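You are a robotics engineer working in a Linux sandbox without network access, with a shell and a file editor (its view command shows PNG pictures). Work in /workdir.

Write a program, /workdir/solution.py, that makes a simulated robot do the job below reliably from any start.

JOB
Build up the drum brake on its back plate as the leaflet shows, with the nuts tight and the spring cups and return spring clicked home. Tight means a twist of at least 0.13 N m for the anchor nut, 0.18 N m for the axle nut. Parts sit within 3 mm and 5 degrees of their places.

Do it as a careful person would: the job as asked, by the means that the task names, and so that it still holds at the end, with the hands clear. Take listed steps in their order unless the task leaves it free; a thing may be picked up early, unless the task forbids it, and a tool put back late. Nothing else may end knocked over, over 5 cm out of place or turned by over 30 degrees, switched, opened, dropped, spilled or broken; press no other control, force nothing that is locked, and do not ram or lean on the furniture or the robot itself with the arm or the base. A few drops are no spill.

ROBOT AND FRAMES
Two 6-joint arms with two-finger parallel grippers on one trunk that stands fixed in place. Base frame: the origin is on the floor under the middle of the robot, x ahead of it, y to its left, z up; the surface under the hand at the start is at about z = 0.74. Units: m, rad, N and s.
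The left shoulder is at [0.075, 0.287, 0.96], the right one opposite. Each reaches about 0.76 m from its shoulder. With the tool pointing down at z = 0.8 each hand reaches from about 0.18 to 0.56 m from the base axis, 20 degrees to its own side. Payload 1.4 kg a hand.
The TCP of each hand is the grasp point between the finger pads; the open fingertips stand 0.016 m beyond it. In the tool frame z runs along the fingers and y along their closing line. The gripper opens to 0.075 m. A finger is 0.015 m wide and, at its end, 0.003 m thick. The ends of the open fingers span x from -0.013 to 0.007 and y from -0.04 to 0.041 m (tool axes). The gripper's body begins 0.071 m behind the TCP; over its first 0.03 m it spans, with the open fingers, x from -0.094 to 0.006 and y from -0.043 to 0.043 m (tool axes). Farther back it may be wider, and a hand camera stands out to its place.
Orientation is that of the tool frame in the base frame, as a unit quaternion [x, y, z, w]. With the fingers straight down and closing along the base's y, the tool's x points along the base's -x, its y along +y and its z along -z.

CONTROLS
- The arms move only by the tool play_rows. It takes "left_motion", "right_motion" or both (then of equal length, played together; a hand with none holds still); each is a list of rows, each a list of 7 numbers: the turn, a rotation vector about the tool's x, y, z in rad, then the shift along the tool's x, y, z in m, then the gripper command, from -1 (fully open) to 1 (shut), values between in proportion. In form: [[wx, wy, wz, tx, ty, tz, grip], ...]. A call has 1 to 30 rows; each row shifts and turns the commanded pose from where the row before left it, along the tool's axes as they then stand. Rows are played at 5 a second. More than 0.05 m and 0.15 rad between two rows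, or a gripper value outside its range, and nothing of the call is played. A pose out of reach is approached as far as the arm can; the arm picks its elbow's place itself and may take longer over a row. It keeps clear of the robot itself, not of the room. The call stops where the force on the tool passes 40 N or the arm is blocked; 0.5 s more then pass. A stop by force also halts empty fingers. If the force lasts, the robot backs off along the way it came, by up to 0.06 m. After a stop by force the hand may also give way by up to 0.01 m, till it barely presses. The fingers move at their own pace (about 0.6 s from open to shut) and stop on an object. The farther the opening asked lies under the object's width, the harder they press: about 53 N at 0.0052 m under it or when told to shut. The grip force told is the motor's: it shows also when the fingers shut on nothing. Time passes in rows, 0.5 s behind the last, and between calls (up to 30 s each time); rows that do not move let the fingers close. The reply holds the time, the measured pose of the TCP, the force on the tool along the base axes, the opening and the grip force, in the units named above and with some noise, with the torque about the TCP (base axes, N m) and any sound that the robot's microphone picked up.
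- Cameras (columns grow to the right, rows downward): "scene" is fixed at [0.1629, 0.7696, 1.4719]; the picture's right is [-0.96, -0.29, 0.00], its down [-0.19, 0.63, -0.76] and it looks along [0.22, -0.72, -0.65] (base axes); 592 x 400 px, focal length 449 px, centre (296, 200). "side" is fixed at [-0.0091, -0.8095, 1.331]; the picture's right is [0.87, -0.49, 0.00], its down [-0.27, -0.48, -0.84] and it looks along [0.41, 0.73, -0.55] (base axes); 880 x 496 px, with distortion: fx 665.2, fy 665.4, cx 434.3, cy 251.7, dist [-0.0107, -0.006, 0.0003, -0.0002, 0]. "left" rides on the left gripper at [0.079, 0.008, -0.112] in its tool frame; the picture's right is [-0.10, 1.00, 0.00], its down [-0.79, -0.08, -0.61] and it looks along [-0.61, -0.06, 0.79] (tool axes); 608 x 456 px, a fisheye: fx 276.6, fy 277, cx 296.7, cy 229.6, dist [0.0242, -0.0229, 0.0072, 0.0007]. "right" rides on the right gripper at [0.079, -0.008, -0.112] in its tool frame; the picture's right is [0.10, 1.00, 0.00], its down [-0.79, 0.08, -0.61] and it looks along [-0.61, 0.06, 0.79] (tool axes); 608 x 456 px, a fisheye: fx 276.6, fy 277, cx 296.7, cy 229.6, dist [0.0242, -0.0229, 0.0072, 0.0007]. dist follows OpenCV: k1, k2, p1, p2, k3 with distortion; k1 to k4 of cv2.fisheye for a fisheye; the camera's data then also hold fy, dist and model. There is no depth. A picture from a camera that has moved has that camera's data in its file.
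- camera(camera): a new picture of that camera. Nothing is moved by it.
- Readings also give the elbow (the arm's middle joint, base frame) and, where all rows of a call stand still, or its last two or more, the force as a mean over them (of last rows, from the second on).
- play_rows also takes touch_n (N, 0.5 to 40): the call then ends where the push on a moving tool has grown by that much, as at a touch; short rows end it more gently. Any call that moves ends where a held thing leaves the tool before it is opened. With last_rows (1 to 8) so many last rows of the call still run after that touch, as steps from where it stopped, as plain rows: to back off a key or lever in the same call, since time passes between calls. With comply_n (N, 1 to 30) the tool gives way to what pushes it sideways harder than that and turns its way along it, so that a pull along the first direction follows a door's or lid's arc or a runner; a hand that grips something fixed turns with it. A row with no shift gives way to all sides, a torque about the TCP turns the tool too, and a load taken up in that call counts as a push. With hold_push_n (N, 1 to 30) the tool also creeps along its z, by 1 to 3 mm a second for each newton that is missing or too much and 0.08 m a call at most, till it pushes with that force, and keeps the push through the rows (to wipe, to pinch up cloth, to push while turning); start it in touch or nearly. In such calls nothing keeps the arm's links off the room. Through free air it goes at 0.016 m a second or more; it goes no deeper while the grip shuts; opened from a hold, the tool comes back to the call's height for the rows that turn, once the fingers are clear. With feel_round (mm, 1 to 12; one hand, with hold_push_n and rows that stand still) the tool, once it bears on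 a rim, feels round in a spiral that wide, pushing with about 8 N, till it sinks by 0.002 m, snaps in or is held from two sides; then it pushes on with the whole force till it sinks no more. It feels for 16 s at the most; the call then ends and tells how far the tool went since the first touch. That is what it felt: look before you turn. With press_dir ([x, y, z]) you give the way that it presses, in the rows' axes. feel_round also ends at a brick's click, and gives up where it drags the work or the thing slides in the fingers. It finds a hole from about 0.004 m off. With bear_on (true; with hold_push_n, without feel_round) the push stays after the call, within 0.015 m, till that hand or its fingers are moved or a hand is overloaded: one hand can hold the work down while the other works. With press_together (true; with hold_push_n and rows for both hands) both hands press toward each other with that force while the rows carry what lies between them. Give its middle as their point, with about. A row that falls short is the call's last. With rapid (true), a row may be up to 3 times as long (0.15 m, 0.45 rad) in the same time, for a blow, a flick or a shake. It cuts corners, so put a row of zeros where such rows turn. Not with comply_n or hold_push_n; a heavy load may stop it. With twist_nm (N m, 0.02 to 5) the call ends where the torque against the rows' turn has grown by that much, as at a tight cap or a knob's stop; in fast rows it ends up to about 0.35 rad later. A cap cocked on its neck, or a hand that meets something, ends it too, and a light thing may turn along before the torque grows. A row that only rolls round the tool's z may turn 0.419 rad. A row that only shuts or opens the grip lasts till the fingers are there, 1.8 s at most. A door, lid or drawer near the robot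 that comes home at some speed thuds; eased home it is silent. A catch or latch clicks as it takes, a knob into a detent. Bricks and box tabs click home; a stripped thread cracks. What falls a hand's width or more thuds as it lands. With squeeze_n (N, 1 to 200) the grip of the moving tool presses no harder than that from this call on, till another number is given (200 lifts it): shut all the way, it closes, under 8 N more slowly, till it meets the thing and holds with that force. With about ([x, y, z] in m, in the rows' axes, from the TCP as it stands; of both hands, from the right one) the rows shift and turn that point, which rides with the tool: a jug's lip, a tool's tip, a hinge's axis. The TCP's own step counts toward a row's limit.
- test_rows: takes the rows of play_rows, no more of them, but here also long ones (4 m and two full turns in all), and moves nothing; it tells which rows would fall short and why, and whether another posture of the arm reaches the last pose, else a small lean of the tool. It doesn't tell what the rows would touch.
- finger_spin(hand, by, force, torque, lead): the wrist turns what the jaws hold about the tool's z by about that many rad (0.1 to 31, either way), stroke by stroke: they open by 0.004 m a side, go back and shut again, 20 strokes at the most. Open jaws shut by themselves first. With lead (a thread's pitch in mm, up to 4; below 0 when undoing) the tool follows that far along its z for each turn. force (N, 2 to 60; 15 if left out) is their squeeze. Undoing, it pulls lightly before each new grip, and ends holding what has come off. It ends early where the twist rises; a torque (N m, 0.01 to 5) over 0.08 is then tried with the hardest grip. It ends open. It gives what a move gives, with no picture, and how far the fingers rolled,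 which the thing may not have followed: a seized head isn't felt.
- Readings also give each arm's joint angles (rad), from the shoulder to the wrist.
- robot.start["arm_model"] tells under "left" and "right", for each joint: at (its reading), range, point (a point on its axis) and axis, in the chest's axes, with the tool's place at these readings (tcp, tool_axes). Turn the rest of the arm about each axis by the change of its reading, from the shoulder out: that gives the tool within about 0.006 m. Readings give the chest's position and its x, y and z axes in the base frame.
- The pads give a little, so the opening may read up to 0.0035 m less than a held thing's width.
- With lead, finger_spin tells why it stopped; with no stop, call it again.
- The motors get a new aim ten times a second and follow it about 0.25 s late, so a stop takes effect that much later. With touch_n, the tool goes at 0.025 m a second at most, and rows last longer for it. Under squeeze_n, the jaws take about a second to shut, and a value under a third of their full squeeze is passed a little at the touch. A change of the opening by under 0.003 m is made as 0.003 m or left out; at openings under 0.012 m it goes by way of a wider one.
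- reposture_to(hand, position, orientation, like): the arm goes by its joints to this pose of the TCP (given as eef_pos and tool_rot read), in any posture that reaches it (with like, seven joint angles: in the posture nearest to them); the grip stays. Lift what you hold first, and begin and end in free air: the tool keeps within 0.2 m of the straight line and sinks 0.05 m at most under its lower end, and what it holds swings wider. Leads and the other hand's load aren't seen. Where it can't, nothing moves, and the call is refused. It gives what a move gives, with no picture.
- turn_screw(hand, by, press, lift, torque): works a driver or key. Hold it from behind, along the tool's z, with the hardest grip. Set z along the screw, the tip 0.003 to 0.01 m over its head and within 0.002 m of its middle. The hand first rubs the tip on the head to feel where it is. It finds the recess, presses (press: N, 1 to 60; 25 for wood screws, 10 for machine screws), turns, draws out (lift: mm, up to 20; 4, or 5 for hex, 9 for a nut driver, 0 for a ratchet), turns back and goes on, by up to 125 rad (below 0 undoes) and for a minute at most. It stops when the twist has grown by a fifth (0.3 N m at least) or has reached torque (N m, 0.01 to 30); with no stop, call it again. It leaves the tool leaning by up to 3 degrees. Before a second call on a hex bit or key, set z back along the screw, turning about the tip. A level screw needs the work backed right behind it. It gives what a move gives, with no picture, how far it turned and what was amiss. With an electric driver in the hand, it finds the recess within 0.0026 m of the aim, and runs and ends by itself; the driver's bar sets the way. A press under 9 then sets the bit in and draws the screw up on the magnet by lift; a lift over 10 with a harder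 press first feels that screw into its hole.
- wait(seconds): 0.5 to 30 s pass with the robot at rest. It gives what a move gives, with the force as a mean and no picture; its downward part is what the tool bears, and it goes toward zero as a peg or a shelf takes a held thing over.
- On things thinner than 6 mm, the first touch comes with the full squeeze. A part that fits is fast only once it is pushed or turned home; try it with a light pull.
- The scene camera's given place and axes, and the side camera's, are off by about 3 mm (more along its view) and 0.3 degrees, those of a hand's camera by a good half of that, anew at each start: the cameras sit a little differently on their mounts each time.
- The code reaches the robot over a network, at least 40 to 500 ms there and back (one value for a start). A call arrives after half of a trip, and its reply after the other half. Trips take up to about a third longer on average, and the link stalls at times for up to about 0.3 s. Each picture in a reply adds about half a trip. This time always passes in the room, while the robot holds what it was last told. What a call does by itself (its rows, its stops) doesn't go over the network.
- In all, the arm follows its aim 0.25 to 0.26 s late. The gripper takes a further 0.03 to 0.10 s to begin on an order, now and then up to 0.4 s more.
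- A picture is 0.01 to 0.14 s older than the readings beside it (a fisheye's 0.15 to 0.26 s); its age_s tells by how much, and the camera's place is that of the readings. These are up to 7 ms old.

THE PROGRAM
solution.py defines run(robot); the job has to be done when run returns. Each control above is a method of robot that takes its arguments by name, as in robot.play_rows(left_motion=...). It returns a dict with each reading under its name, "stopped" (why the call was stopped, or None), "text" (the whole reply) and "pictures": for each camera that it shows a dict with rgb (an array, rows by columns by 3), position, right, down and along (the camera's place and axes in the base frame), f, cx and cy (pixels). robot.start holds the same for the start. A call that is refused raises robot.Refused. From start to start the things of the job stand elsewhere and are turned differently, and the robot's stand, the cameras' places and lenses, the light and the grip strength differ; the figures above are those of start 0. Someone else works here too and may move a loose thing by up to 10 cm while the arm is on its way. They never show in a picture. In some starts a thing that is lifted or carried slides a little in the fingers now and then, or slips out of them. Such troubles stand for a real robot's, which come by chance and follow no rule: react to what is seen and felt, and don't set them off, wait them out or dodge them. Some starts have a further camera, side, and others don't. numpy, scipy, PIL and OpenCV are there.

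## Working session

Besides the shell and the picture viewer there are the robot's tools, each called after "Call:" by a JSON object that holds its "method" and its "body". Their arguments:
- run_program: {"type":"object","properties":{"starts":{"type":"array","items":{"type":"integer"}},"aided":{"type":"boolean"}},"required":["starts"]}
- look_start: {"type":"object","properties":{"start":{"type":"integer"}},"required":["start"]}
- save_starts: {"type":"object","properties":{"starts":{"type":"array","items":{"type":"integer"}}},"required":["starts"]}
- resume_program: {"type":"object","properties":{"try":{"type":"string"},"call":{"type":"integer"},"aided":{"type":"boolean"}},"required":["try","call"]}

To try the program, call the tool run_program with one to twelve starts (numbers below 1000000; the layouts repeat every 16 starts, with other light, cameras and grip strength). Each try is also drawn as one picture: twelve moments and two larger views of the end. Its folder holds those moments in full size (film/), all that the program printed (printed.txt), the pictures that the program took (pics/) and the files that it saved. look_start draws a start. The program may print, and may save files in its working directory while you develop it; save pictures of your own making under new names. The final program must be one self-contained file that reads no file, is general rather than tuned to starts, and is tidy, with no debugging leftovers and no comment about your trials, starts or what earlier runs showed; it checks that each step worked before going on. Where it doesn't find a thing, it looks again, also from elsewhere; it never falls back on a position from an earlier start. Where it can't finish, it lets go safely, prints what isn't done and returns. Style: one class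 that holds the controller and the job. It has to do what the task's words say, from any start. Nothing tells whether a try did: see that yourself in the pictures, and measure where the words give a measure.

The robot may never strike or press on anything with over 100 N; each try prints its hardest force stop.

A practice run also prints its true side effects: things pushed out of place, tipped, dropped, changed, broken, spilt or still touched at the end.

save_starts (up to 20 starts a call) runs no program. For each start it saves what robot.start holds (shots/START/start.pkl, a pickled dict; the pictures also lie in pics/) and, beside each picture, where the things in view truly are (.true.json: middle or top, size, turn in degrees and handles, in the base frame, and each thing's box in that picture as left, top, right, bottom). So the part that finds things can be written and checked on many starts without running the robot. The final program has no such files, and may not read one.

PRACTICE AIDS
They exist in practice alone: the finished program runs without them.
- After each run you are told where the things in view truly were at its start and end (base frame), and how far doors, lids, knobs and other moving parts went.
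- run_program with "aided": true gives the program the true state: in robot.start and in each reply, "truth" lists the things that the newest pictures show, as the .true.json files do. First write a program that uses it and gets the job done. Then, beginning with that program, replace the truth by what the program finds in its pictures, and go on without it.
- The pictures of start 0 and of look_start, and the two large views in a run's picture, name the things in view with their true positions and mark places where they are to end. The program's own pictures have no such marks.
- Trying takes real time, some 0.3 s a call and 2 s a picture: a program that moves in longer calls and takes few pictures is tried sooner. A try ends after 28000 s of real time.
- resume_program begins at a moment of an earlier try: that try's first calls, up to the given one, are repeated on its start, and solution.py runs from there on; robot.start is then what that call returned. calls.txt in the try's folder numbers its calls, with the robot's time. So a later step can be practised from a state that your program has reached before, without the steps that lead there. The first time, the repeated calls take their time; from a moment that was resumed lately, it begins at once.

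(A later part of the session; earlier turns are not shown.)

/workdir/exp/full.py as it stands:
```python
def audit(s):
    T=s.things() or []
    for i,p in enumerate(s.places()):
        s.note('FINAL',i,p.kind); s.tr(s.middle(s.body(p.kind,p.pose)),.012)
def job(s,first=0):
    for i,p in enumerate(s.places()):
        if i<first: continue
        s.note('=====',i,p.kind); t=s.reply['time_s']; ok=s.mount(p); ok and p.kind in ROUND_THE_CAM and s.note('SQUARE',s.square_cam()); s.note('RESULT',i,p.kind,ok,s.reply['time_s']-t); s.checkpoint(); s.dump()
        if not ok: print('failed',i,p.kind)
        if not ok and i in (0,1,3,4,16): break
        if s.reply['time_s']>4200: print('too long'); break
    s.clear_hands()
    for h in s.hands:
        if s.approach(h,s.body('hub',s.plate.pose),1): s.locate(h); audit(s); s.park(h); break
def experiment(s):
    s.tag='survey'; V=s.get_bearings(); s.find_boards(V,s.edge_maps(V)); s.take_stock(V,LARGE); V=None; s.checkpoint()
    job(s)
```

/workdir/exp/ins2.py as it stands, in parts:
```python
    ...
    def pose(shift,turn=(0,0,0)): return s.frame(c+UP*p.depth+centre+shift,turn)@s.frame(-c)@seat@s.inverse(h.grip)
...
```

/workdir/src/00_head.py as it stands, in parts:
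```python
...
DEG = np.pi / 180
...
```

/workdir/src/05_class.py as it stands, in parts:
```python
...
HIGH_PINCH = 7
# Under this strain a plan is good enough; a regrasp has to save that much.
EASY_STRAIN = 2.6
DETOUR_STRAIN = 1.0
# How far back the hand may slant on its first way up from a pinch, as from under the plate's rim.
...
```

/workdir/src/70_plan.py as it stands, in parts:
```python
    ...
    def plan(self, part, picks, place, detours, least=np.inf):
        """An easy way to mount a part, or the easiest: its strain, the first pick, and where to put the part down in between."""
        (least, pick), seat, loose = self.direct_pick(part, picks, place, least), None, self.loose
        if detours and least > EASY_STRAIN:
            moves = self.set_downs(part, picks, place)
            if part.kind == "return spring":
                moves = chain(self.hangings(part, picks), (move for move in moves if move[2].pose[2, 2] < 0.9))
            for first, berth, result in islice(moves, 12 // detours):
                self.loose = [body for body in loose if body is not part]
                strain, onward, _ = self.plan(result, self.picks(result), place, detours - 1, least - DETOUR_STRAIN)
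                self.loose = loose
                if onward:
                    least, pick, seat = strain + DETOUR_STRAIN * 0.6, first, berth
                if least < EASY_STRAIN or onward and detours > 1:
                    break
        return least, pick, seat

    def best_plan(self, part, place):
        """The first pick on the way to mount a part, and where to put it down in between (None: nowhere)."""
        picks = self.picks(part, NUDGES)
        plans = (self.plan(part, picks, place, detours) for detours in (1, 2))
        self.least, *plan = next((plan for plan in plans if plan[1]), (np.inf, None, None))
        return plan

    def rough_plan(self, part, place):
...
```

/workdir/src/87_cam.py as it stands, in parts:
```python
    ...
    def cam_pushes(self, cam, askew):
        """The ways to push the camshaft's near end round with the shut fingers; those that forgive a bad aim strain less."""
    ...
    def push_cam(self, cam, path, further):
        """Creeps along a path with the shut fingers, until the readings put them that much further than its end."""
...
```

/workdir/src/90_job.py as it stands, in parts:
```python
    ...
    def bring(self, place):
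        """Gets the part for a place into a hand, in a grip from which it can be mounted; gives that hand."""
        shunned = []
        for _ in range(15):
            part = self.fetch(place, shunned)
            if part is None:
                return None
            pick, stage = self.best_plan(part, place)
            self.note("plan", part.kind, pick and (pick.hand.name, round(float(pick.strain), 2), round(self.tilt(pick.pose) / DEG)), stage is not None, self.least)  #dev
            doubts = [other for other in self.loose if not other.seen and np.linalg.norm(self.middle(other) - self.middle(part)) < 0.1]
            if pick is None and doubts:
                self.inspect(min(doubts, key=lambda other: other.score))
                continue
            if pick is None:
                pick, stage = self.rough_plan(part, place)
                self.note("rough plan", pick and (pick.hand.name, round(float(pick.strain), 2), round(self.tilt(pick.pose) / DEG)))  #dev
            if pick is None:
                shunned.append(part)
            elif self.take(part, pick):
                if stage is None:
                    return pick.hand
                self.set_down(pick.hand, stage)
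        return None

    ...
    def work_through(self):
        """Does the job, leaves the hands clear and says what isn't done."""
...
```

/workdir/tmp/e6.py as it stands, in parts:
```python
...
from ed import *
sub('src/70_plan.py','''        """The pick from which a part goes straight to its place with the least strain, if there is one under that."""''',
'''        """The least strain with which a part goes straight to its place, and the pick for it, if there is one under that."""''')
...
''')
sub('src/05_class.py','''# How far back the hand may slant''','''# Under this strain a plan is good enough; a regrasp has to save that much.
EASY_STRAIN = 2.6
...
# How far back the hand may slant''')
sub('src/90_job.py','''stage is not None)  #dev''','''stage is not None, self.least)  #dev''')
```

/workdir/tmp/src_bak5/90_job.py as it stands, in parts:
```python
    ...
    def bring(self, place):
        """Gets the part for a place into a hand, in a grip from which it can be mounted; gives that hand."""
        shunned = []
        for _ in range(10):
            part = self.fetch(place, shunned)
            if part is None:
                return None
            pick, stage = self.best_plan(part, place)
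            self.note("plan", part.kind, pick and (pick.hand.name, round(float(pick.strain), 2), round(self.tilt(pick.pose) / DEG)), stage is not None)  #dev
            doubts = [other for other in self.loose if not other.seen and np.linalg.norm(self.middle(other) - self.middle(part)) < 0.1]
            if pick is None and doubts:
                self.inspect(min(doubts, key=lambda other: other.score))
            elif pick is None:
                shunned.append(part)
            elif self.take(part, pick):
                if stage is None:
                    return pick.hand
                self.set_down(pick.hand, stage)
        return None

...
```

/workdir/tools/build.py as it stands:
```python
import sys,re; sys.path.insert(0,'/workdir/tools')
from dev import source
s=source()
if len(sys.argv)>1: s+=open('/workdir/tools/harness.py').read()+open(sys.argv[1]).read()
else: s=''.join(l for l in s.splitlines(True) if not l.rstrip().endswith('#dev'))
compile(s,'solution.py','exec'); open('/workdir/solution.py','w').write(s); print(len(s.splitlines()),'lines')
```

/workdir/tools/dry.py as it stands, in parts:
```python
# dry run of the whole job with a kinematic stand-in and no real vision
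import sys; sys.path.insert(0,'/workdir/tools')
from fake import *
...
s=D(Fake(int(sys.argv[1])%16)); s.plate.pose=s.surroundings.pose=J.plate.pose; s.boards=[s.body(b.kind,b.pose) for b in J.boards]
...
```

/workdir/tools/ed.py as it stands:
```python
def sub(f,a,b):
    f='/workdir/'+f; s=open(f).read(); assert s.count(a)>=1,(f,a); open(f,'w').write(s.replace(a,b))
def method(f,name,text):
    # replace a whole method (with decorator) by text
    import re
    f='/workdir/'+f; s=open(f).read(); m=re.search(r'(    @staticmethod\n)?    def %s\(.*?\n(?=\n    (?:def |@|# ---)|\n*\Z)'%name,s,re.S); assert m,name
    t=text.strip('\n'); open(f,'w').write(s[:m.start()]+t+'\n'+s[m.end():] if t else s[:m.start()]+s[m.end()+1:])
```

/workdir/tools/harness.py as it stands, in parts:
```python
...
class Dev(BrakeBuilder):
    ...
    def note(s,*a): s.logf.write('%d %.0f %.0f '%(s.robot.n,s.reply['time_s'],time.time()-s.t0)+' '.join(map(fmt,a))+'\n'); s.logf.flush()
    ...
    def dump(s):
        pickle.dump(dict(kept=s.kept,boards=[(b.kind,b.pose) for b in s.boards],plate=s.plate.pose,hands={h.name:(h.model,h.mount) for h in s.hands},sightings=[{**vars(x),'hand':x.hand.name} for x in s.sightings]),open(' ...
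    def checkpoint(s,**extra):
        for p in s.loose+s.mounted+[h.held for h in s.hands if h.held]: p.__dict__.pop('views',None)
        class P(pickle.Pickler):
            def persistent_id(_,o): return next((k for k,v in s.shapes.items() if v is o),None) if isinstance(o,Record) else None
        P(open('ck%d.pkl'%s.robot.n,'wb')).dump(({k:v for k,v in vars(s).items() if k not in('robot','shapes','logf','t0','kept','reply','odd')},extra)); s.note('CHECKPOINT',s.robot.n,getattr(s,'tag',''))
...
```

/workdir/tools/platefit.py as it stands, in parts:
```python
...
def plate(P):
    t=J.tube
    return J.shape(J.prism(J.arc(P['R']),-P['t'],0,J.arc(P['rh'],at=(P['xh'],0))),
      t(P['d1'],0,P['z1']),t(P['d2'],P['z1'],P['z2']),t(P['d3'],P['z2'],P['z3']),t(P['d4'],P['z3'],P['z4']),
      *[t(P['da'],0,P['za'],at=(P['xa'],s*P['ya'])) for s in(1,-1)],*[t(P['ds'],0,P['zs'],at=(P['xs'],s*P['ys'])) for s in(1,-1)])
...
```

```bash
cd /workdir; export OMP_NUM_THREADS=1 OPENBLAS_NUM_THREADS=1; cat > tmp/e7.py <<'E'
import sys; sys.path.insert(0,'/workdir/tools')
from ed import *
sub('src/70_plan.py','''        self.least, *plan = next((plan for plan in plans if plan[1]), (np.inf, None, None))
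        return plan
''','''        return next((plan[1:] for plan in plans if plan[1]), (None, None))
''')
sub('src/70_plan.py','strain + DETOUR_STRAIN * 0.6','strain + DETOUR_STRAIN')
sub('src/05_class.py','DETOUR_STRAIN = 1.0','DETOUR_STRAIN = 0.8')
sub('src/05_class.py',"a regrasp has to save that much.","a regrasp counts for that much.")
sub('src/90_job.py','''stage is not None, self.least)  #dev''','''stage is not None)  #dev''')
E
python tmp/e7.py; cat > exp/real.py <<'E'
def experiment(s):
    mount,square=s.mount,s.square_cam
    def m(p):
        if s.done==0: s.checkpoint()
        s.note('=====',s.done,p.kind); t=s.reply['time_s']; ok=mount(p); s.note('RESULT',s.done,p.kind,ok,s.reply['time_s']-t); s.checkpoint(); s.dump(); return ok
    def q():
        ok=square(); s.note('SQUARE',ok)
        if s.done==15 and s.plate.pose[0,3]>.585:
            cam=next(b for b in s.mounted if b.kind=='camshaft')
            for a in (-11,11):
                W=[w for w in s.cam_pushes(cam,a*DEG) if np.isfinite(w.strain)]; s.note('NUDGE',-a,len(W))
                if W: s.push_cam(cam,min(W,key=lambda w:w.strain).path,0); ok=square(); s.note('SQUARE',ok)
        return ok
    s.mount,s.square_cam=m,q; s.tag='survey'
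    ck=s.checkpoint
    def c():
        keep={k:vars(s).pop(k) for k in ('mount','square_cam','checkpoint')}; ck(); vars(s).update(keep)
    s.checkpoint=c
    s.work_through()
E
python tools/build.py exp/real.py; cat tools/dry.py; cat src/99_run.py
```

```text
2814 lines
# dry run of the whole job with a kinematic stand-in and no real vision
import sys; sys.path.insert(0,'/workdir/tools')
from fake import *
import plans,time
g={}; exec(open('/workdir/solution.py').read(),g); os.makedirs('/workdir/tmp/fake',exist_ok=True); J=plans.withtrue(sys.argv[1]); os.chdir('/workdir/tmp/fake')
D=g['Dev']
D.sight_plate=lambda *a,**k:None; D.resight=lambda *a:True
def shut(s,h,w,squeeze=0): s.set_opening(h,w); return True
D.shut=shut; D.inspect=lambda s,p:[p]; D.wiggle0=D.wiggle; D.wiggle=lambda s,h,p,f:(s.wiggle0(h,p,f)[0]*[0,0,1],0); D.sits=lambda *a:True
ch=D.click_home; D.click_home=lambda s,h,p:(ch(s,h,p),setattr(s,"snapped",True),True)[2]; to=D.turn_on; D.turn_on=lambda s,sw,n,p:(to(s,sw,n,p),s.stands_firm(sw.hand,p.kind),n.left<1e-4)[2]
so=D.set_opening
def set_opening(s,h,o,**k):
    so(s,h,o,**k)
    if o==0 and k.get("squeeze_n")==15: h.width=.0235 if "axle" in s.site.kind else .0165
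D.set_opening=set_opening; stk=D.stroke; D.stroke=lambda s,*a:(stk(s,*a),False)[1]
sc=D.sight_cam; asks=[]
def sight_cam(s,cam,v):
    k=cam.pose; sc(s,cam,v); cam.pose=k; asks.append(0); a=(0.2 if len(asks)%2 else 0)
    cam.pose=s.frame(k[:3,3],s.spin(2,s.heading(s.plate.pose)+np.pi/2+a)); cam.pose=s.frame(k[:3,3],s.spin(2,np.pi/2+a)); return a
D.sight_cam=sight_cam
ca=D.caught
def caught(s,h,p,l,f):
    ca(s,h,p,l,f); p.pin=np.array([0,0,f]); s.settle(h,s.over(h,p,np.array([0,0,max(f,l-.012)]))); s.snapped=True
    if p.kind in g["CLIPS"]: s.snapped=False; s.click_home(h,p)
    return True
D.caught=caught
pa=D.passage
def passage(s,h,a,b):
    lack,legs=pa(s,h,a,b)
    if lack>.003 and os.environ.get('LACK'):
        J_=np.vstack([legs[0][0],np.linspace(*legs[1][0],25),legs[2][0]]); room=s.gaps(h,J_,h.opening,s.obstacles(),s.load_balls(h))[0]; i,j=np.unravel_index(room.argmin(),room.shape); c,r,f=s.arm_balls(h,J_[i],h.opening,s.load_balls(h))
        print('\nLACK',s.tag,h.name,round(lack*1e3,1),'room',(room.min()*1e3).round(1),'ends',(room[[0,-1]].min(1)*1e3).round(1),i,len(legs[0][0]),len(J_),'ball',j,len(r),r[j],c[j].round(3),'from',a[:3,3].round(2),'to',b[:3,3].round(2),'top',s.forward(h,legs[1][0])[:,2,3].round(2),'head',round(s.heading(b)/.01745),round(s.tilt(b)/.01745))
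    return lack,legs
D.passage=passage
sh=D.sight_held
def sight_held(s,h,v): k=h.grip,h.grasp; sh(s,h,v); h.grip,h.grasp=k
D.sight_held=sight_held; sp=D.sight_placed; D.sight_placed=lambda s,v,p:(sp(s,v,p),s.body(p.kind,s.frame(np.array([0,0,.003*('nut' in p.kind)]))@p.pose))[1]
s=D(Fake(int(sys.argv[1])%16)); s.plate.pose=s.surroundings.pose=J.plate.pose; s.boards=[s.body(b.kind,b.pose) for b in J.boards]
for b in J.loose: s.list_loose(s.body(b.kind,b.pose))
s.move_both([s.stance(h,*g['PARKED']) for h in s.hands])
if os.environ.get('RS'): print(len(s.resurvey(1)),len(s.resurvey(-1)),s.reply['time_s'])
for i,p in enumerate(s.places()):
    s.note('=====',i,p.kind); t=s.reply['time_s']; t0=time.process_time(); ok=s.mount(p); ok and p.kind in g["ROUND_THE_CAM"] and print("sq",s.square_cam(),end=" "); print(p.kind,ok,round(s.reply['time_s']-t),round(time.process_time()-t0),end='; ',flush=True)


def run(robot):
    BrakeBuilder(robot).work_through()
```

```bash
cd /workdir; ls; wc -l src/*; cat tools/dry.py | head -150
```

```text
exp
pics
runs
shots
solution.py
src
start0
tmp
tools
    16 src/00_head.py
   154 src/05_class.py
   170 src/10_geom.py
    60 src/15_shapes.py
   156 src/20_vision.py
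   136 src/25_stain.py
   219 src/30_arm.py
   124 src/40_calib.py
   206 src/50_move.py
   323 src/60_find.py
   184 src/65_stock.py
   251 src/70_plan.py
   319 src/80_handle.py
   140 src/85_fasten.py
   109 src/87_cam.py
   172 src/90_job.py
     4 src/99_run.py
  2743 total
# dry run of the whole job with a kinematic stand-in and no real vision
import sys; sys.path.insert(0,'/workdir/tools')
from fake import *
import plans,time
g={}; exec(open('/workdir/solution.py').read(),g); os.makedirs('/workdir/tmp/fake',exist_ok=True); J=plans.withtrue(sys.argv[1]); os.chdir('/workdir/tmp/fake')
D=g['Dev']
D.sight_plate=lambda *a,**k:None; D.resight=lambda *a:True
def shut(s,h,w,squeeze=0): s.set_opening(h,w); return True
D.shut=shut; D.inspect=lambda s,p:[p]; D.wiggle0=D.wiggle; D.wiggle=lambda s,h,p,f:(s.wiggle0(h,p,f)[0]*[0,0,1],0); D.sits=lambda *a:True
ch=D.click_home; D.click_home=lambda s,h,p:(ch(s,h,p),setattr(s,"snapped",True),True)[2]; to=D.turn_on; D.turn_on=lambda s,sw,n,p:(to(s,sw,n,p),s.stands_firm(sw.hand,p.kind),n.left<1e-4)[2]
so=D.set_opening
def set_opening(s,h,o,**k):
    so(s,h,o,**k)
    if o==0 and k.get("squeeze_n")==15: h.width=.0235 if "axle" in s.site.kind else .0165
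D.set_opening=set_opening; stk=D.stroke; D.stroke=lambda s,*a:(stk(s,*a),False)[1]
sc=D.sight_cam; asks=[]
def sight_cam(s,cam,v):
    k=cam.pose; sc(s,cam,v); cam.pose=k; asks.append(0); a=(0.2 if len(asks)%2 else 0)
    cam.pose=s.frame(k[:3,3],s.spin(2,s.heading(s.plate.pose)+np.pi/2+a)); cam.pose=s.frame(k[:3,3],s.spin(2,np.pi/2+a)); return a
D.sight_cam=sight_cam
ca=D.caught
def caught(s,h,p,l,f):
    ca(s,h,p,l,f); p.pin=np.array([0,0,f]); s.settle(h,s.over(h,p,np.array([0,0,max(f,l-.012)]))); s.snapped=True
    if p.kind in g["CLIPS"]: s.snapped=False; s.click_home(h,p)
    return True
D.caught=caught
pa=D.passage
def passage(s,h,a,b):
    lack,legs=pa(s,h,a,b)
    if lack>.003 and os.environ.get('LACK'):
        J_=np.vstack([legs[0][0],np.linspace(*legs[1][0],25),legs[2][0]]); room=s.gaps(h,J_,h.opening,s.obstacles(),s.load_balls(h))[0]; i,j=np.unravel_index(room.argmin(),room.shape); c,r,f=s.arm_balls(h,J_[i],h.opening,s.load_balls(h))
        print('\nLACK',s.tag,h.name,round(lack*1e3,1),'room',(room.min()*1e3).round(1),'ends',(room[[0,-1]].min(1)*1e3).round(1),i,len(legs[0][0]),len(J_),'ball',j,len(r),r[j],c[j].round(3),'from',a[:3,3].round(2),'to',b[:3,3].round(2),'top',s.forward(h,legs[1][0])[:,2,3].round(2),'head',round(s.heading(b)/.01745),round(s.tilt(b)/.01745))
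    return lack,legs
D.passage=passage
sh=D.sight_held
def sight_held(s,h,v): k=h.grip,h.grasp; sh(s,h,v); h.grip,h.grasp=k
D.sight_held=sight_held; sp=D.sight_placed; D.sight_placed=lambda s,v,p:(sp(s,v,p),s.body(p.kind,s.frame(np.array([0,0,.003*('nut' in p.kind)]))@p.pose))[1]
s=D(Fake(int(sys.argv[1])%16)); s.plate.pose=s.surroundings.pose=J.plate.pose; s.boards=[s.body(b.kind,b.pose) for b in J.boards]
for b in J.loose: s.list_loose(s.body(b.kind,b.pose))
s.move_both([s.stance(h,*g['PARKED']) for h in s.hands])
if os.environ.get('RS'): print(len(s.resurvey(1)),len(s.resurvey(-1)),s.reply['time_s'])
for i,p in enumerate(s.places()):
    s.note('=====',i,p.kind); t=s.reply['time_s']; t0=time.process_time(); ok=s.mount(p); ok and p.kind in g["ROUND_THE_CAM"] and print("sq",s.square_cam(),end=" "); print(p.kind,ok,round(s.reply['time_s']-t),round(time.process_time()-t0),end='; ',flush=True)
```

```bash
cd /workdir; export OMP_NUM_THREADS=1 OPENBLAS_NUM_THREADS=1; python tools/build.py exp/full.py; (timeout 400 python tools/dry.py 35 > tmp/d35.txt 2>&1 &); timeout 400 python tools/dry.py 36 > tmp/d36.txt 2>&1; sleep 10; tail -c 1500 tmp/d35.txt; echo; echo ------; tail -c 1500 tmp/d36.txt
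```

```text
2812 lines
anchor bush True 68 2; anchor bush True 61 3; cam bush True 54 4; left shoe True 72 2; right shoe True 71 2; sq True camshaft True 116 19; sq True roller True 93 20; sq True roller True 95 21; link True 57 2; anchor nut True 455 4; anchor nut True 462 7; steady spring True 65 3; steady spring True 74 2; cup True 65 2; cup True 66 2; sq True return spring True 171 33; hub True 105 3; washer True 73 3; axle nut True 613 4; 
------
136 56; link True 62 2; anchor nut True 577 3; anchor nut True 569 3; steady spring True 64 2; steady spring True 63 2; cup True 68 1; cup True 67 2; sq True return spring True 112 15; hub True 85 3; washer True 59 2; Traceback (most recent call last):
  File "/workdir/tools/dry.py", line 43, in <module>
    s.note('=====',i,p.kind); t=s.reply['time_s']; t0=time.process_time(); ok=s.mount(p); ok and p.kind in g["ROUND_THE_CAM"] and print("sq",s.square_cam(),end=" "); print(p.kind,ok,round(s.reply['time_s']-t),round(time.process_time()-t0),end='; ',flush=True)
                                                                              ~~~~~~~^^^
  File "<string>", line 2700, in mount
  File "<string>", line 2675, in secure
  File "<string>", line 2440, in screw
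  File "<string>", line 2425, in run_down
  File "<string>", line 2365, in swing_back
  File "<string>", line 866, in settle
  File "<string>", line 834, in play
  File "<string>", line 2757, in f
  File "/workdir/tools/fake.py", line 14, in play_rows
    p,R,_=s.P[h]; s.P[h]=[p+R@r[3:6],R@base.Rot.from_rotvec(r[:3]).as_matrix(),(1-r[6])/2*.075]; assert base.ik(h,*s.P[h][:2]) is not None,s.P[h]
                                                                                                        ^^^^^^^^^^^^^^^^^^^^^^^^^^^^^^^^^^
AssertionError: [array([ 0.5941, -0.0864,  0.8946]), array([[-0.0014, -1.    ,  0.0024],
       [-0.5   ,  0.0027,  0.866 ],
       [-0.866 , -0.    , -0.5   ]]), np.float64(0.03799999875)]
```

```bash
cd /workdir; cat exp/real.py; cat src/90_job.py src/87_cam.py src/99_run.py
```

```text
def experiment(s):
    mount,square=s.mount,s.square_cam
    def m(p):
        if s.done==0: s.checkpoint()
        s.note('=====',s.done,p.kind); t=s.reply['time_s']; ok=mount(p); s.note('RESULT',s.done,p.kind,ok,s.reply['time_s']-t); s.checkpoint(); s.dump(); return ok
    def q():
        ok=square(); s.note('SQUARE',ok)
        if s.done==15 and s.plate.pose[0,3]>.585:
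            cam=next(b for b in s.mounted if b.kind=='camshaft')
            for a in (-11,11):
                W=[w for w in s.cam_pushes(cam,a*DEG) if np.isfinite(w.strain)]; s.note('NUDGE',-a,len(W))
                if W: s.push_cam(cam,min(W,key=lambda w:w.strain).path,0); ok=square(); s.note('SQUARE',ok)
        return ok
    s.mount,s.square_cam=m,q; s.tag='survey'
    ck=s.checkpoint
    def c():
        keep={k:vars(s).pop(k) for k in ('mount','square_cam','checkpoint')}; ck(); vars(s).update(keep)
    s.checkpoint=c
    s.work_through()

    # ------------------------------------------------------------------ the job

    def place(self, kind, spot, levels, drops, lean=10, play=0, on=None, yaw=0, foot=(0, 0, 0), ways=()):
        """Where a part belongs, on the plate or on another part; lengths in mm, angles in degrees.

        It meets its pins at the levels over that place, and is let go between the two drops. Its foot is swept on
        with the lean, along any way or one of those given, and then has that much more play than a close fit."""
        base = next((part for part in self.mounted if part.kind == on), self.plate)
        return Record(kind=kind, pose=base.pose @ self.frame(np.multiply(spot, MM), (0, 0, yaw * DEG)), levels=np.multiply(levels, MM),
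                      drops=np.arange(drops[0], drops[1] + 1, 2) * MM, lean=lean * DEG, play=play * MM, foot=np.multiply(foot, MM),
                      ways=list(ways))

    def places(self):
        """The places of the parts, in the leaflet's order."""
        shoes = dict(zip(SIDES, ("left shoe", "right shoe")))
        anchor, steady, roller = ({side: np.multiply(pin, (1, side)) for side in SIDES} for pin in (ANCHOR_PIN, STEADY_PIN, ROLLER_PIN))
        yield from (self.place("anchor bush", (*anchor[side], 0), [36], (0, 16)) for side in SIDES)
        yield self.place("cam bush", (*CAM_HOLE, -12.6), [12.6], (0, 6), -8)
        yield from (self.place(shoes[side], (0, 0, 0), [25], (0, 0), 9, 2, foot=(*steady[side], 15), ways=[-side * Y]) for side in SIDES)
        yield self.place("camshaft", (*CAM_HOLE, -15.5), [24], (0, 12), -9, 2, yaw=90)
        yield from (self.place("roller", (*roller[side], 19), [12.5], (0, 8), 10, 4, shoes[side]) for side in SIDES)
        yield self.place("link", (ANCHOR_PIN[0], 0, 19), [17], (0, 10), 10, 1, ways=[X, -X])
        yield from (self.place("anchor nut", (*anchor[side], 24), [12], (7, 7)) for side in SIDES)
        yield from (self.place("steady spring", (*steady[side], 19), [21], (0, 10), 6, 5) for side in SIDES)
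        yield from (self.place("cup", (*steady[side], 33.5), [6.5], (0, 0), 0) for side in SIDES)
        yield self.place("return spring", (SPRING_POST[0], 0, 19 + RING_WIRE - RING_RISE), [9.5], (0, 0), 8, 4, ways=[X, -X])
        yield self.place("hub", (0, 0, 26), [70, 48], (0, 4), 6, 5)
        yield self.place("washer", (0, 0, 78), [18], (0, 8), 10, 1)
        yield self.place("axle nut", (0, 0, 82.2), [13.8], (8, 8))

    def sight_placed(self, views, place):
        """The part as views show it at its place, or caught higher up on its pin."""
        tilt, yaw = 0.02 if place.kind in ("left shoe", "right shoe", "link") else 0.005, 0.06 if KINDS[place.kind].order else 0
        fits, others = [], self.obstacles()
        for rise, snapping in [(0, True)] + [(rise, False) for rise in np.arange(0, place.levels[0] + 1e-6, 4 * MM)]:
            fit = self.body(place.kind, self.frame(UP * rise) @ place.pose)
            if snapping:
                self.snap(fit, views[-1], 2 * MM + place.play, (X, Y, 0.1 * Z))
            self.refine(fit, views, 0.8 * MM + place.play / 4, 1.5 * MM, tilt, yaw, (3, 2, 1.2, 0.8), others)
            fits.append((fit.score - 0.04 * snapping - 0.06 * (rise > 0 and "nut" not in place.kind), fit))
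        part = max(fits, key=lambda entry: entry[0])[1]
        gap = self.twist(self.inverse(place.pose) @ part.pose)
        self.note("check", part.kind, np.array([f[0] for f in fits]), gap[:3] / MM, gap[3:] / DEG)  #dev
        return part

    def sits(self, part, place):
        """Whether a part is seen in its place; a nut, whether it is on its pin; a clip, whether it was heard to snap home."""
        if place.kind in CLIPS:
            return self.snapped
        gap = self.twist(self.inverse(place.pose) @ part.pose)
        highest = place.levels[0] if "nut" in place.kind else 3 * MM
        turned = np.linalg.norm(gap[3:] * [1, 1, KINDS[place.kind].order == 1])
        return part.score > 0.12 and np.linalg.norm(gap[:2]) < 3 * MM + place.play and -3.5 * MM < gap[2] < highest and turned < 3.5 * DEG

    def check(self, hand, place):
        """Looks at a place, in doubt from two more sides; gives the part as it is seen there."""
        self.tag = "check " + place.kind  #dev
        views = [self.locate(hand)]
        part = self.sight_placed(views, place)
        if not self.sits(part, place):
            self.open_to(hand, 0.0)
            for side in SIDES:
                if self.approach(hand, self.body(place.kind, place.pose), side):
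                    views.append(self.locate(hand))
            part = self.sight_placed(views, place)
        self.tr(self.middle(self.body(place.kind, place.pose)))  #dev
        return part

    def bring(self, place):
        """Gets the part for a place into a hand, in a grip from which it can be mounted; gives that hand."""
        shunned = []
        for _ in range(15):
            part = self.fetch(place, shunned)
            if part is None:
                return None
            pick, stage = self.best_plan(part, place)
            self.note("plan", part.kind, pick and (pick.hand.name, round(float(pick.strain), 2), round(self.tilt(pick.pose) / DEG)), stage is not None)  #dev
            doubts = [other for other in self.loose if not other.seen and np.linalg.norm(self.middle(other) - self.middle(part)) < 0.1]
            if pick is None and doubts:
                self.inspect(min(doubts, key=lambda other: other.score))
                continue
            if pick is None:
                pick, stage = self.rough_plan(part, place)
                self.note("rough plan", pick and (pick.hand.name, round(float(pick.strain), 2), round(self.tilt(pick.pose) / DEG)))  #dev
            if pick is None:
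                shunned.append(part)
            elif self.take(part, pick):
                if stage is None:
                    return pick.hand
                self.set_down(pick.hand, stage)
        return None

    def bed_in(self, hand, place):
        """Stirs a shoe until its eye has dropped over the bush, centres a steady spring, and eases the push off any part but a clip."""
        if place.kind == "steady spring":
            self.centre(hand, place)
        for _ in range(3 if "shoe" in place.kind else 0):
            if self.holding(hand):
                self.stir(hand, place, 0.0)
            if not self.holding(hand) or self.offset(hand, place)[2] < 2.5 * MM:
                break
        if place.kind not in CLIPS:
            self.relax(hand)

    def secure(self, part, place):
        """Tightens a nut that sits on its pin, and lists a part that sits as mounted; tells whether it is."""
        if "nut" in place.kind and not self.screw(part, place):
            return False
        self.mounted.append(part if "shoe" in place.kind or "nut" in place.kind else self.body(place.kind, place.pose))
        return True

    def mount(self, place):
        """Gets a part onto its place and fastens it, anew where that fails; tells whether it sits there."""
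        self.site, self.spent = place, []
        for _ in range(6):
            hand = self.bring(place)
            if hand is None:
                return False
            on = self.put_on(hand, place)
            self.note("PUT", on)  #dev
            if on:
                self.bed_in(hand, place)
            elif self.holding(hand):
                self.put_aside(hand)
                continue
            left = self.body(place.kind, place.pose) if self.holding(hand) else self.loose.pop()
            self.let_go(hand)
            if np.linalg.norm((self.middle(left) - self.carry(place.pose, left.shape.centre))[:2]) < 0.03:
                part = self.check(hand, place)
                if not self.sits(part, place):
                    left = part if part.score > 0.2 and part.kind != "return spring" else left
                elif self.secure(part, place):
                    return True
                elif part.misses < 4:
                    return False
            self.note("NOT SEATED")  #dev
            self.list_loose(left)
            left.seen = left.score > 0.2
        return False

    def build(self):
        """Mounts the parts in their order, as far as that succeeds."""
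        views = self.get_bearings()
        self.find_boards(views, self.edge_maps(views))
        self.take_stock(views, LARGE)
        del views
        for place in self.places():
            if not self.mount(place):
                return
            if place.kind in ROUND_THE_CAM:
                self.cam_square = self.square_cam()
            self.done += 1

    def clear_hands(self):
        """Sets down whatever is still held, and takes both hands away from the work."""
        for hand in self.hands:
            if self.holding(hand):
                self.put_aside(hand)
        for hand in sorted(self.hands, key=lambda hand: self.tool_pose(hand)[2, 3]):
            self.park(hand)

    def work_through(self):
        """Does the job, leaves the hands clear and says what isn't done."""
        for stage in (self.build, self.clear_hands):
            try:
                stage()
            except self.robot.Refused as refusal:
                print("A move was refused:", refusal)
                self.take_reply(self.reply, self.hands)
        undone = [place.kind for place in self.places()][self.done:] + ["camshaft set square"] * (not self.cam_square)
        print("Not done: " + ", ".join(undone) if undone else "The brake is built up.")

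    # ------------------------------------------------------------------ keeping the camshaft square

    def sight_cam(self, cam, views):
        """Fits the mounted camshaft's turn to views; gives by how much it stands askew, or None where they don't show it."""
        fits = [self.body(cam.kind, cam.pose @ self.frame(turn=UP * turn * DEG)) for turn in range(-50, 51, 10) if views]
        for fit, reaches in product(fits, ((3, 2), (1.2, 0.8))):
            self.refine(fit, views, 0.6 * MM, 0.6 * MM, 0, 0.15, reaches, self.obstacles(cam))
        fit = max(fits, key=lambda fit: fit.score, default=None)
        self.last_fit = fit  #dev
        if fit is None or fit.score < 0.18:
            return None
        cam.pose = self.frame(cam.pose[:3, 3], fit.pose[:3, :3])
        self.note("cam", fit.score, fit.amount, (self.heading(cam.pose) - self.heading(self.plate.pose)) / DEG % 180 - 90, (fit.pose - cam.pose)[:3, 3] / MM)  #dev
        return (self.heading(cam.pose) - self.heading(self.plate.pose)) % np.pi - np.pi / 2

    def cam_turns(self, cam, askew):
        """The ways to pinch the camshaft and turn it back, as far as there is room and reach."""
        axis, others = self.frame(cam.pose[:3, 3]), self.obstacles(cam)
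        turns = axis @ self.frames(np.zeros(3), self.spin(2, -askew * np.linspace(0, 1, 9))) @ self.inverse(axis)
        for pick in [pick for pick in self.picks(cam, NUDGES, CAM_PINCHES) if not pick.back][:40]:
            strains = self.strain(pick.hand, turns @ pick.pose, pick.opening, others)
            yield Record(strain=pick.strain + np.minimum(strains, 6).mean(), pick=pick, turns=turns[np.isfinite(np.cumsum(strains))])

    def turn_cam(self, cam, pick, turns):
        """Grips the camshaft lightly by its head and turns it."""
        hand = pick.hand
        self.note("turn cam", hand.name, pick.strain, pick.width / MM, self.tilt(pick.pose) / DEG, len(turns))  #dev
        self.hover(pick)
        self.locate(hand)
        self.settle(hand, pick.pose, 1.6 * MM, self.led(hand, self.line(hand, pick.pose)))
        if self.shut(hand, pick.width, SPANNER_SQUEEZE):
            rows = self.aim_for(hand, self.solve(hand, turns @ self.tool_pose(hand)))
            self.work(hand, np.vstack([np.repeat(rows, 2, 0), np.tile(rows[-1], (8, 1))]), 1.1)
            self.relax(hand)
            cam.pose = turns[-1] @ cam.pose
        self.let_go(hand)

    def cam_pushes(self, cam, askew):
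        """The ways to push the camshaft's near end round with the shut fingers; those that forgive a bad aim strain less."""
        hand, others, tips = self.nearer_hand(cam), self.obstacles(cam), self.finger_balls(0)[:64]
        stages = [self.body(cam.kind, cam.pose @ self.frame(turn=-UP * askew * share)) for share in (0, 0.5, 1)]
        near = -stages[-1].pose[:3, 1] * np.sign(stages[-1].pose[0, 1])
        steps = np.arange(-45, 8, 0.25)[:, None] * MM * np.cross(near, UP) * np.sign(askew)
        stages += [self.body(cam.kind, self.frame(near * miss * MM) @ stages[k].pose) for k, miss in ((2, -2), (2, 2), (0, -2))]
        headings = np.arctan2(*(cam.pose[:3, 3] - hand.shoulder)[1::-1]) + np.arange(-60, 61, 6) * DEG
        for heading, tilt, out in product(headings, TILTS[TILTS > 28 * DEG], np.array([13, 16, 19, 22]) * MM):
            turn = self.tool_turn(heading, tilt)
            path = self.frames(cam.pose[:3, 3] + near * out + steps - turn @ PAD, turn)
            path[:, 2, 3] += cam.pose[2, 3] + cam.shape.high[2] - 7 * MM - self.tip_height(path)
            if np.isfinite(self.strain(hand, path[140:141], 0, others)[0]):
                centres = tips[:, :3] @ turn.T + path[:, None, :3, 3]
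                touches = np.array([np.argmax((self.distance([stage], centres, 0.005) - tips[:, 3]).min(1) < 0) for stage in stages])
                lever, slope = np.diff(touches[:3]).min() * 0.5 * MM / abs(askew), np.abs(touches[3:5] - touches[2]).max() / 8
                if lever > 6 * MM and touches.all():
                    path = path[max(touches[0] - 24, 0):touches[2] + 1]
                    doubt = (0.018 / lever) ** 2 * (1 + slope ** 2) + self.staleness(path[0]) / 4
                    yield Record(strain=3 + self.strain(hand, path[::-6], 0, others).max() + doubt / 2, pick=None, path=path, lever=lever)

    def push_cam(self, cam, path, further):
        """Creeps along a path with the shut fingers, until the readings put them that much further than its end."""
        hand, way = self.nearer_hand(cam), (path[-1] - path[0])[:3, 3]
        way /= np.linalg.norm(way)
        self.note("push cam", self.heading(path[0]) / DEG, self.tilt(path[0]) / DEG, further / MM, (self.carry(path[-1], PAD) - cam.pose[:3, 3]) / MM)  #dev
        self.hover(Record(hand=hand, pose=path[0], opening=0.0, back=0.0))
        self.locate(hand)
        self.settle(hand, path[0], 1.6 * MM, self.led(hand, self.line(hand, path[0])))
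        for _ in range(14):
            pose = self.tool_pose(hand)
            left = (self.carry(path[-1], PAD) - self.carry(pose, PAD)) @ way + further
            self.note("push", left / MM, (self.carry(path[-1], PAD) - self.carry(pose, PAD)) / MM)  #dev
            if left < 0.4 * MM:
                break
            step = self.frame(way * max(0.6 * left, 0.7 * MM))
            self.glide((hand, self.line(hand, step @ pose, 0.7 * MM)))
        self.glide((hand, self.line(hand, self.frame(-way * 5 * MM) @ self.tool_pose(hand), MM)))
        self.rise(hand, 0.045)

    def look_at_cam(self, cam):
        """By how much the mounted camshaft stands askew, as seen from two sides; None where that can't be seen."""
        hand = self.nearer_hand(cam)
        self.park(self.other(hand))
        self.open_to(hand, FULL_OPENING)
        askew = self.sight_cam(cam, [self.locate(hand) for side in SIDES if self.approach(hand, cam, side)])
        self.tr(self.middle(cam), 0.01)  #dev
        return askew

    def square_cam(self):
        """Looks whether the camshaft stands square, and turns it back where it has been nudged; tells whether it does now."""
        cam, self.spent = next(part for part in self.mounted if part.kind == "camshaft"), []
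        self.tag = "square cam"  #dev
        further, pushed, askew = dict.fromkeys(SIDES, -0.5 * MM), None, None
        for tries_left in range(9, -1, -1):
            askew = self.look_at_cam(cam)
            if askew is None:
                continue
            if pushed:
                further[pushed.side] += np.clip(0.7 * pushed.side * askew * pushed.lever, -2 * MM, 2 * MM)
            due = tries_left and abs(askew) > (2.8 if tries_left > 6 else 3.5) * DEG
            ways = chain(self.cam_turns(cam, askew), self.cam_pushes(cam, askew)) if due else ()
            way = min(ways, key=lambda way: way.strain, default=Record(strain=np.inf))
            if way.strain > (3.5 if abs(askew) < 4.2 * DEG else 99):
                break
            pushed = None if way.pick else Record(side=np.sign(askew), lever=way.lever)
            if pushed:
                self.push_cam(cam, way.path, further[pushed.side])
            else:
                self.turn_cam(cam, way.pick, way.turns)
        return askew is not None and abs(askew) < 5 * DEG


def run(robot):
    BrakeBuilder(robot).work_through()
```

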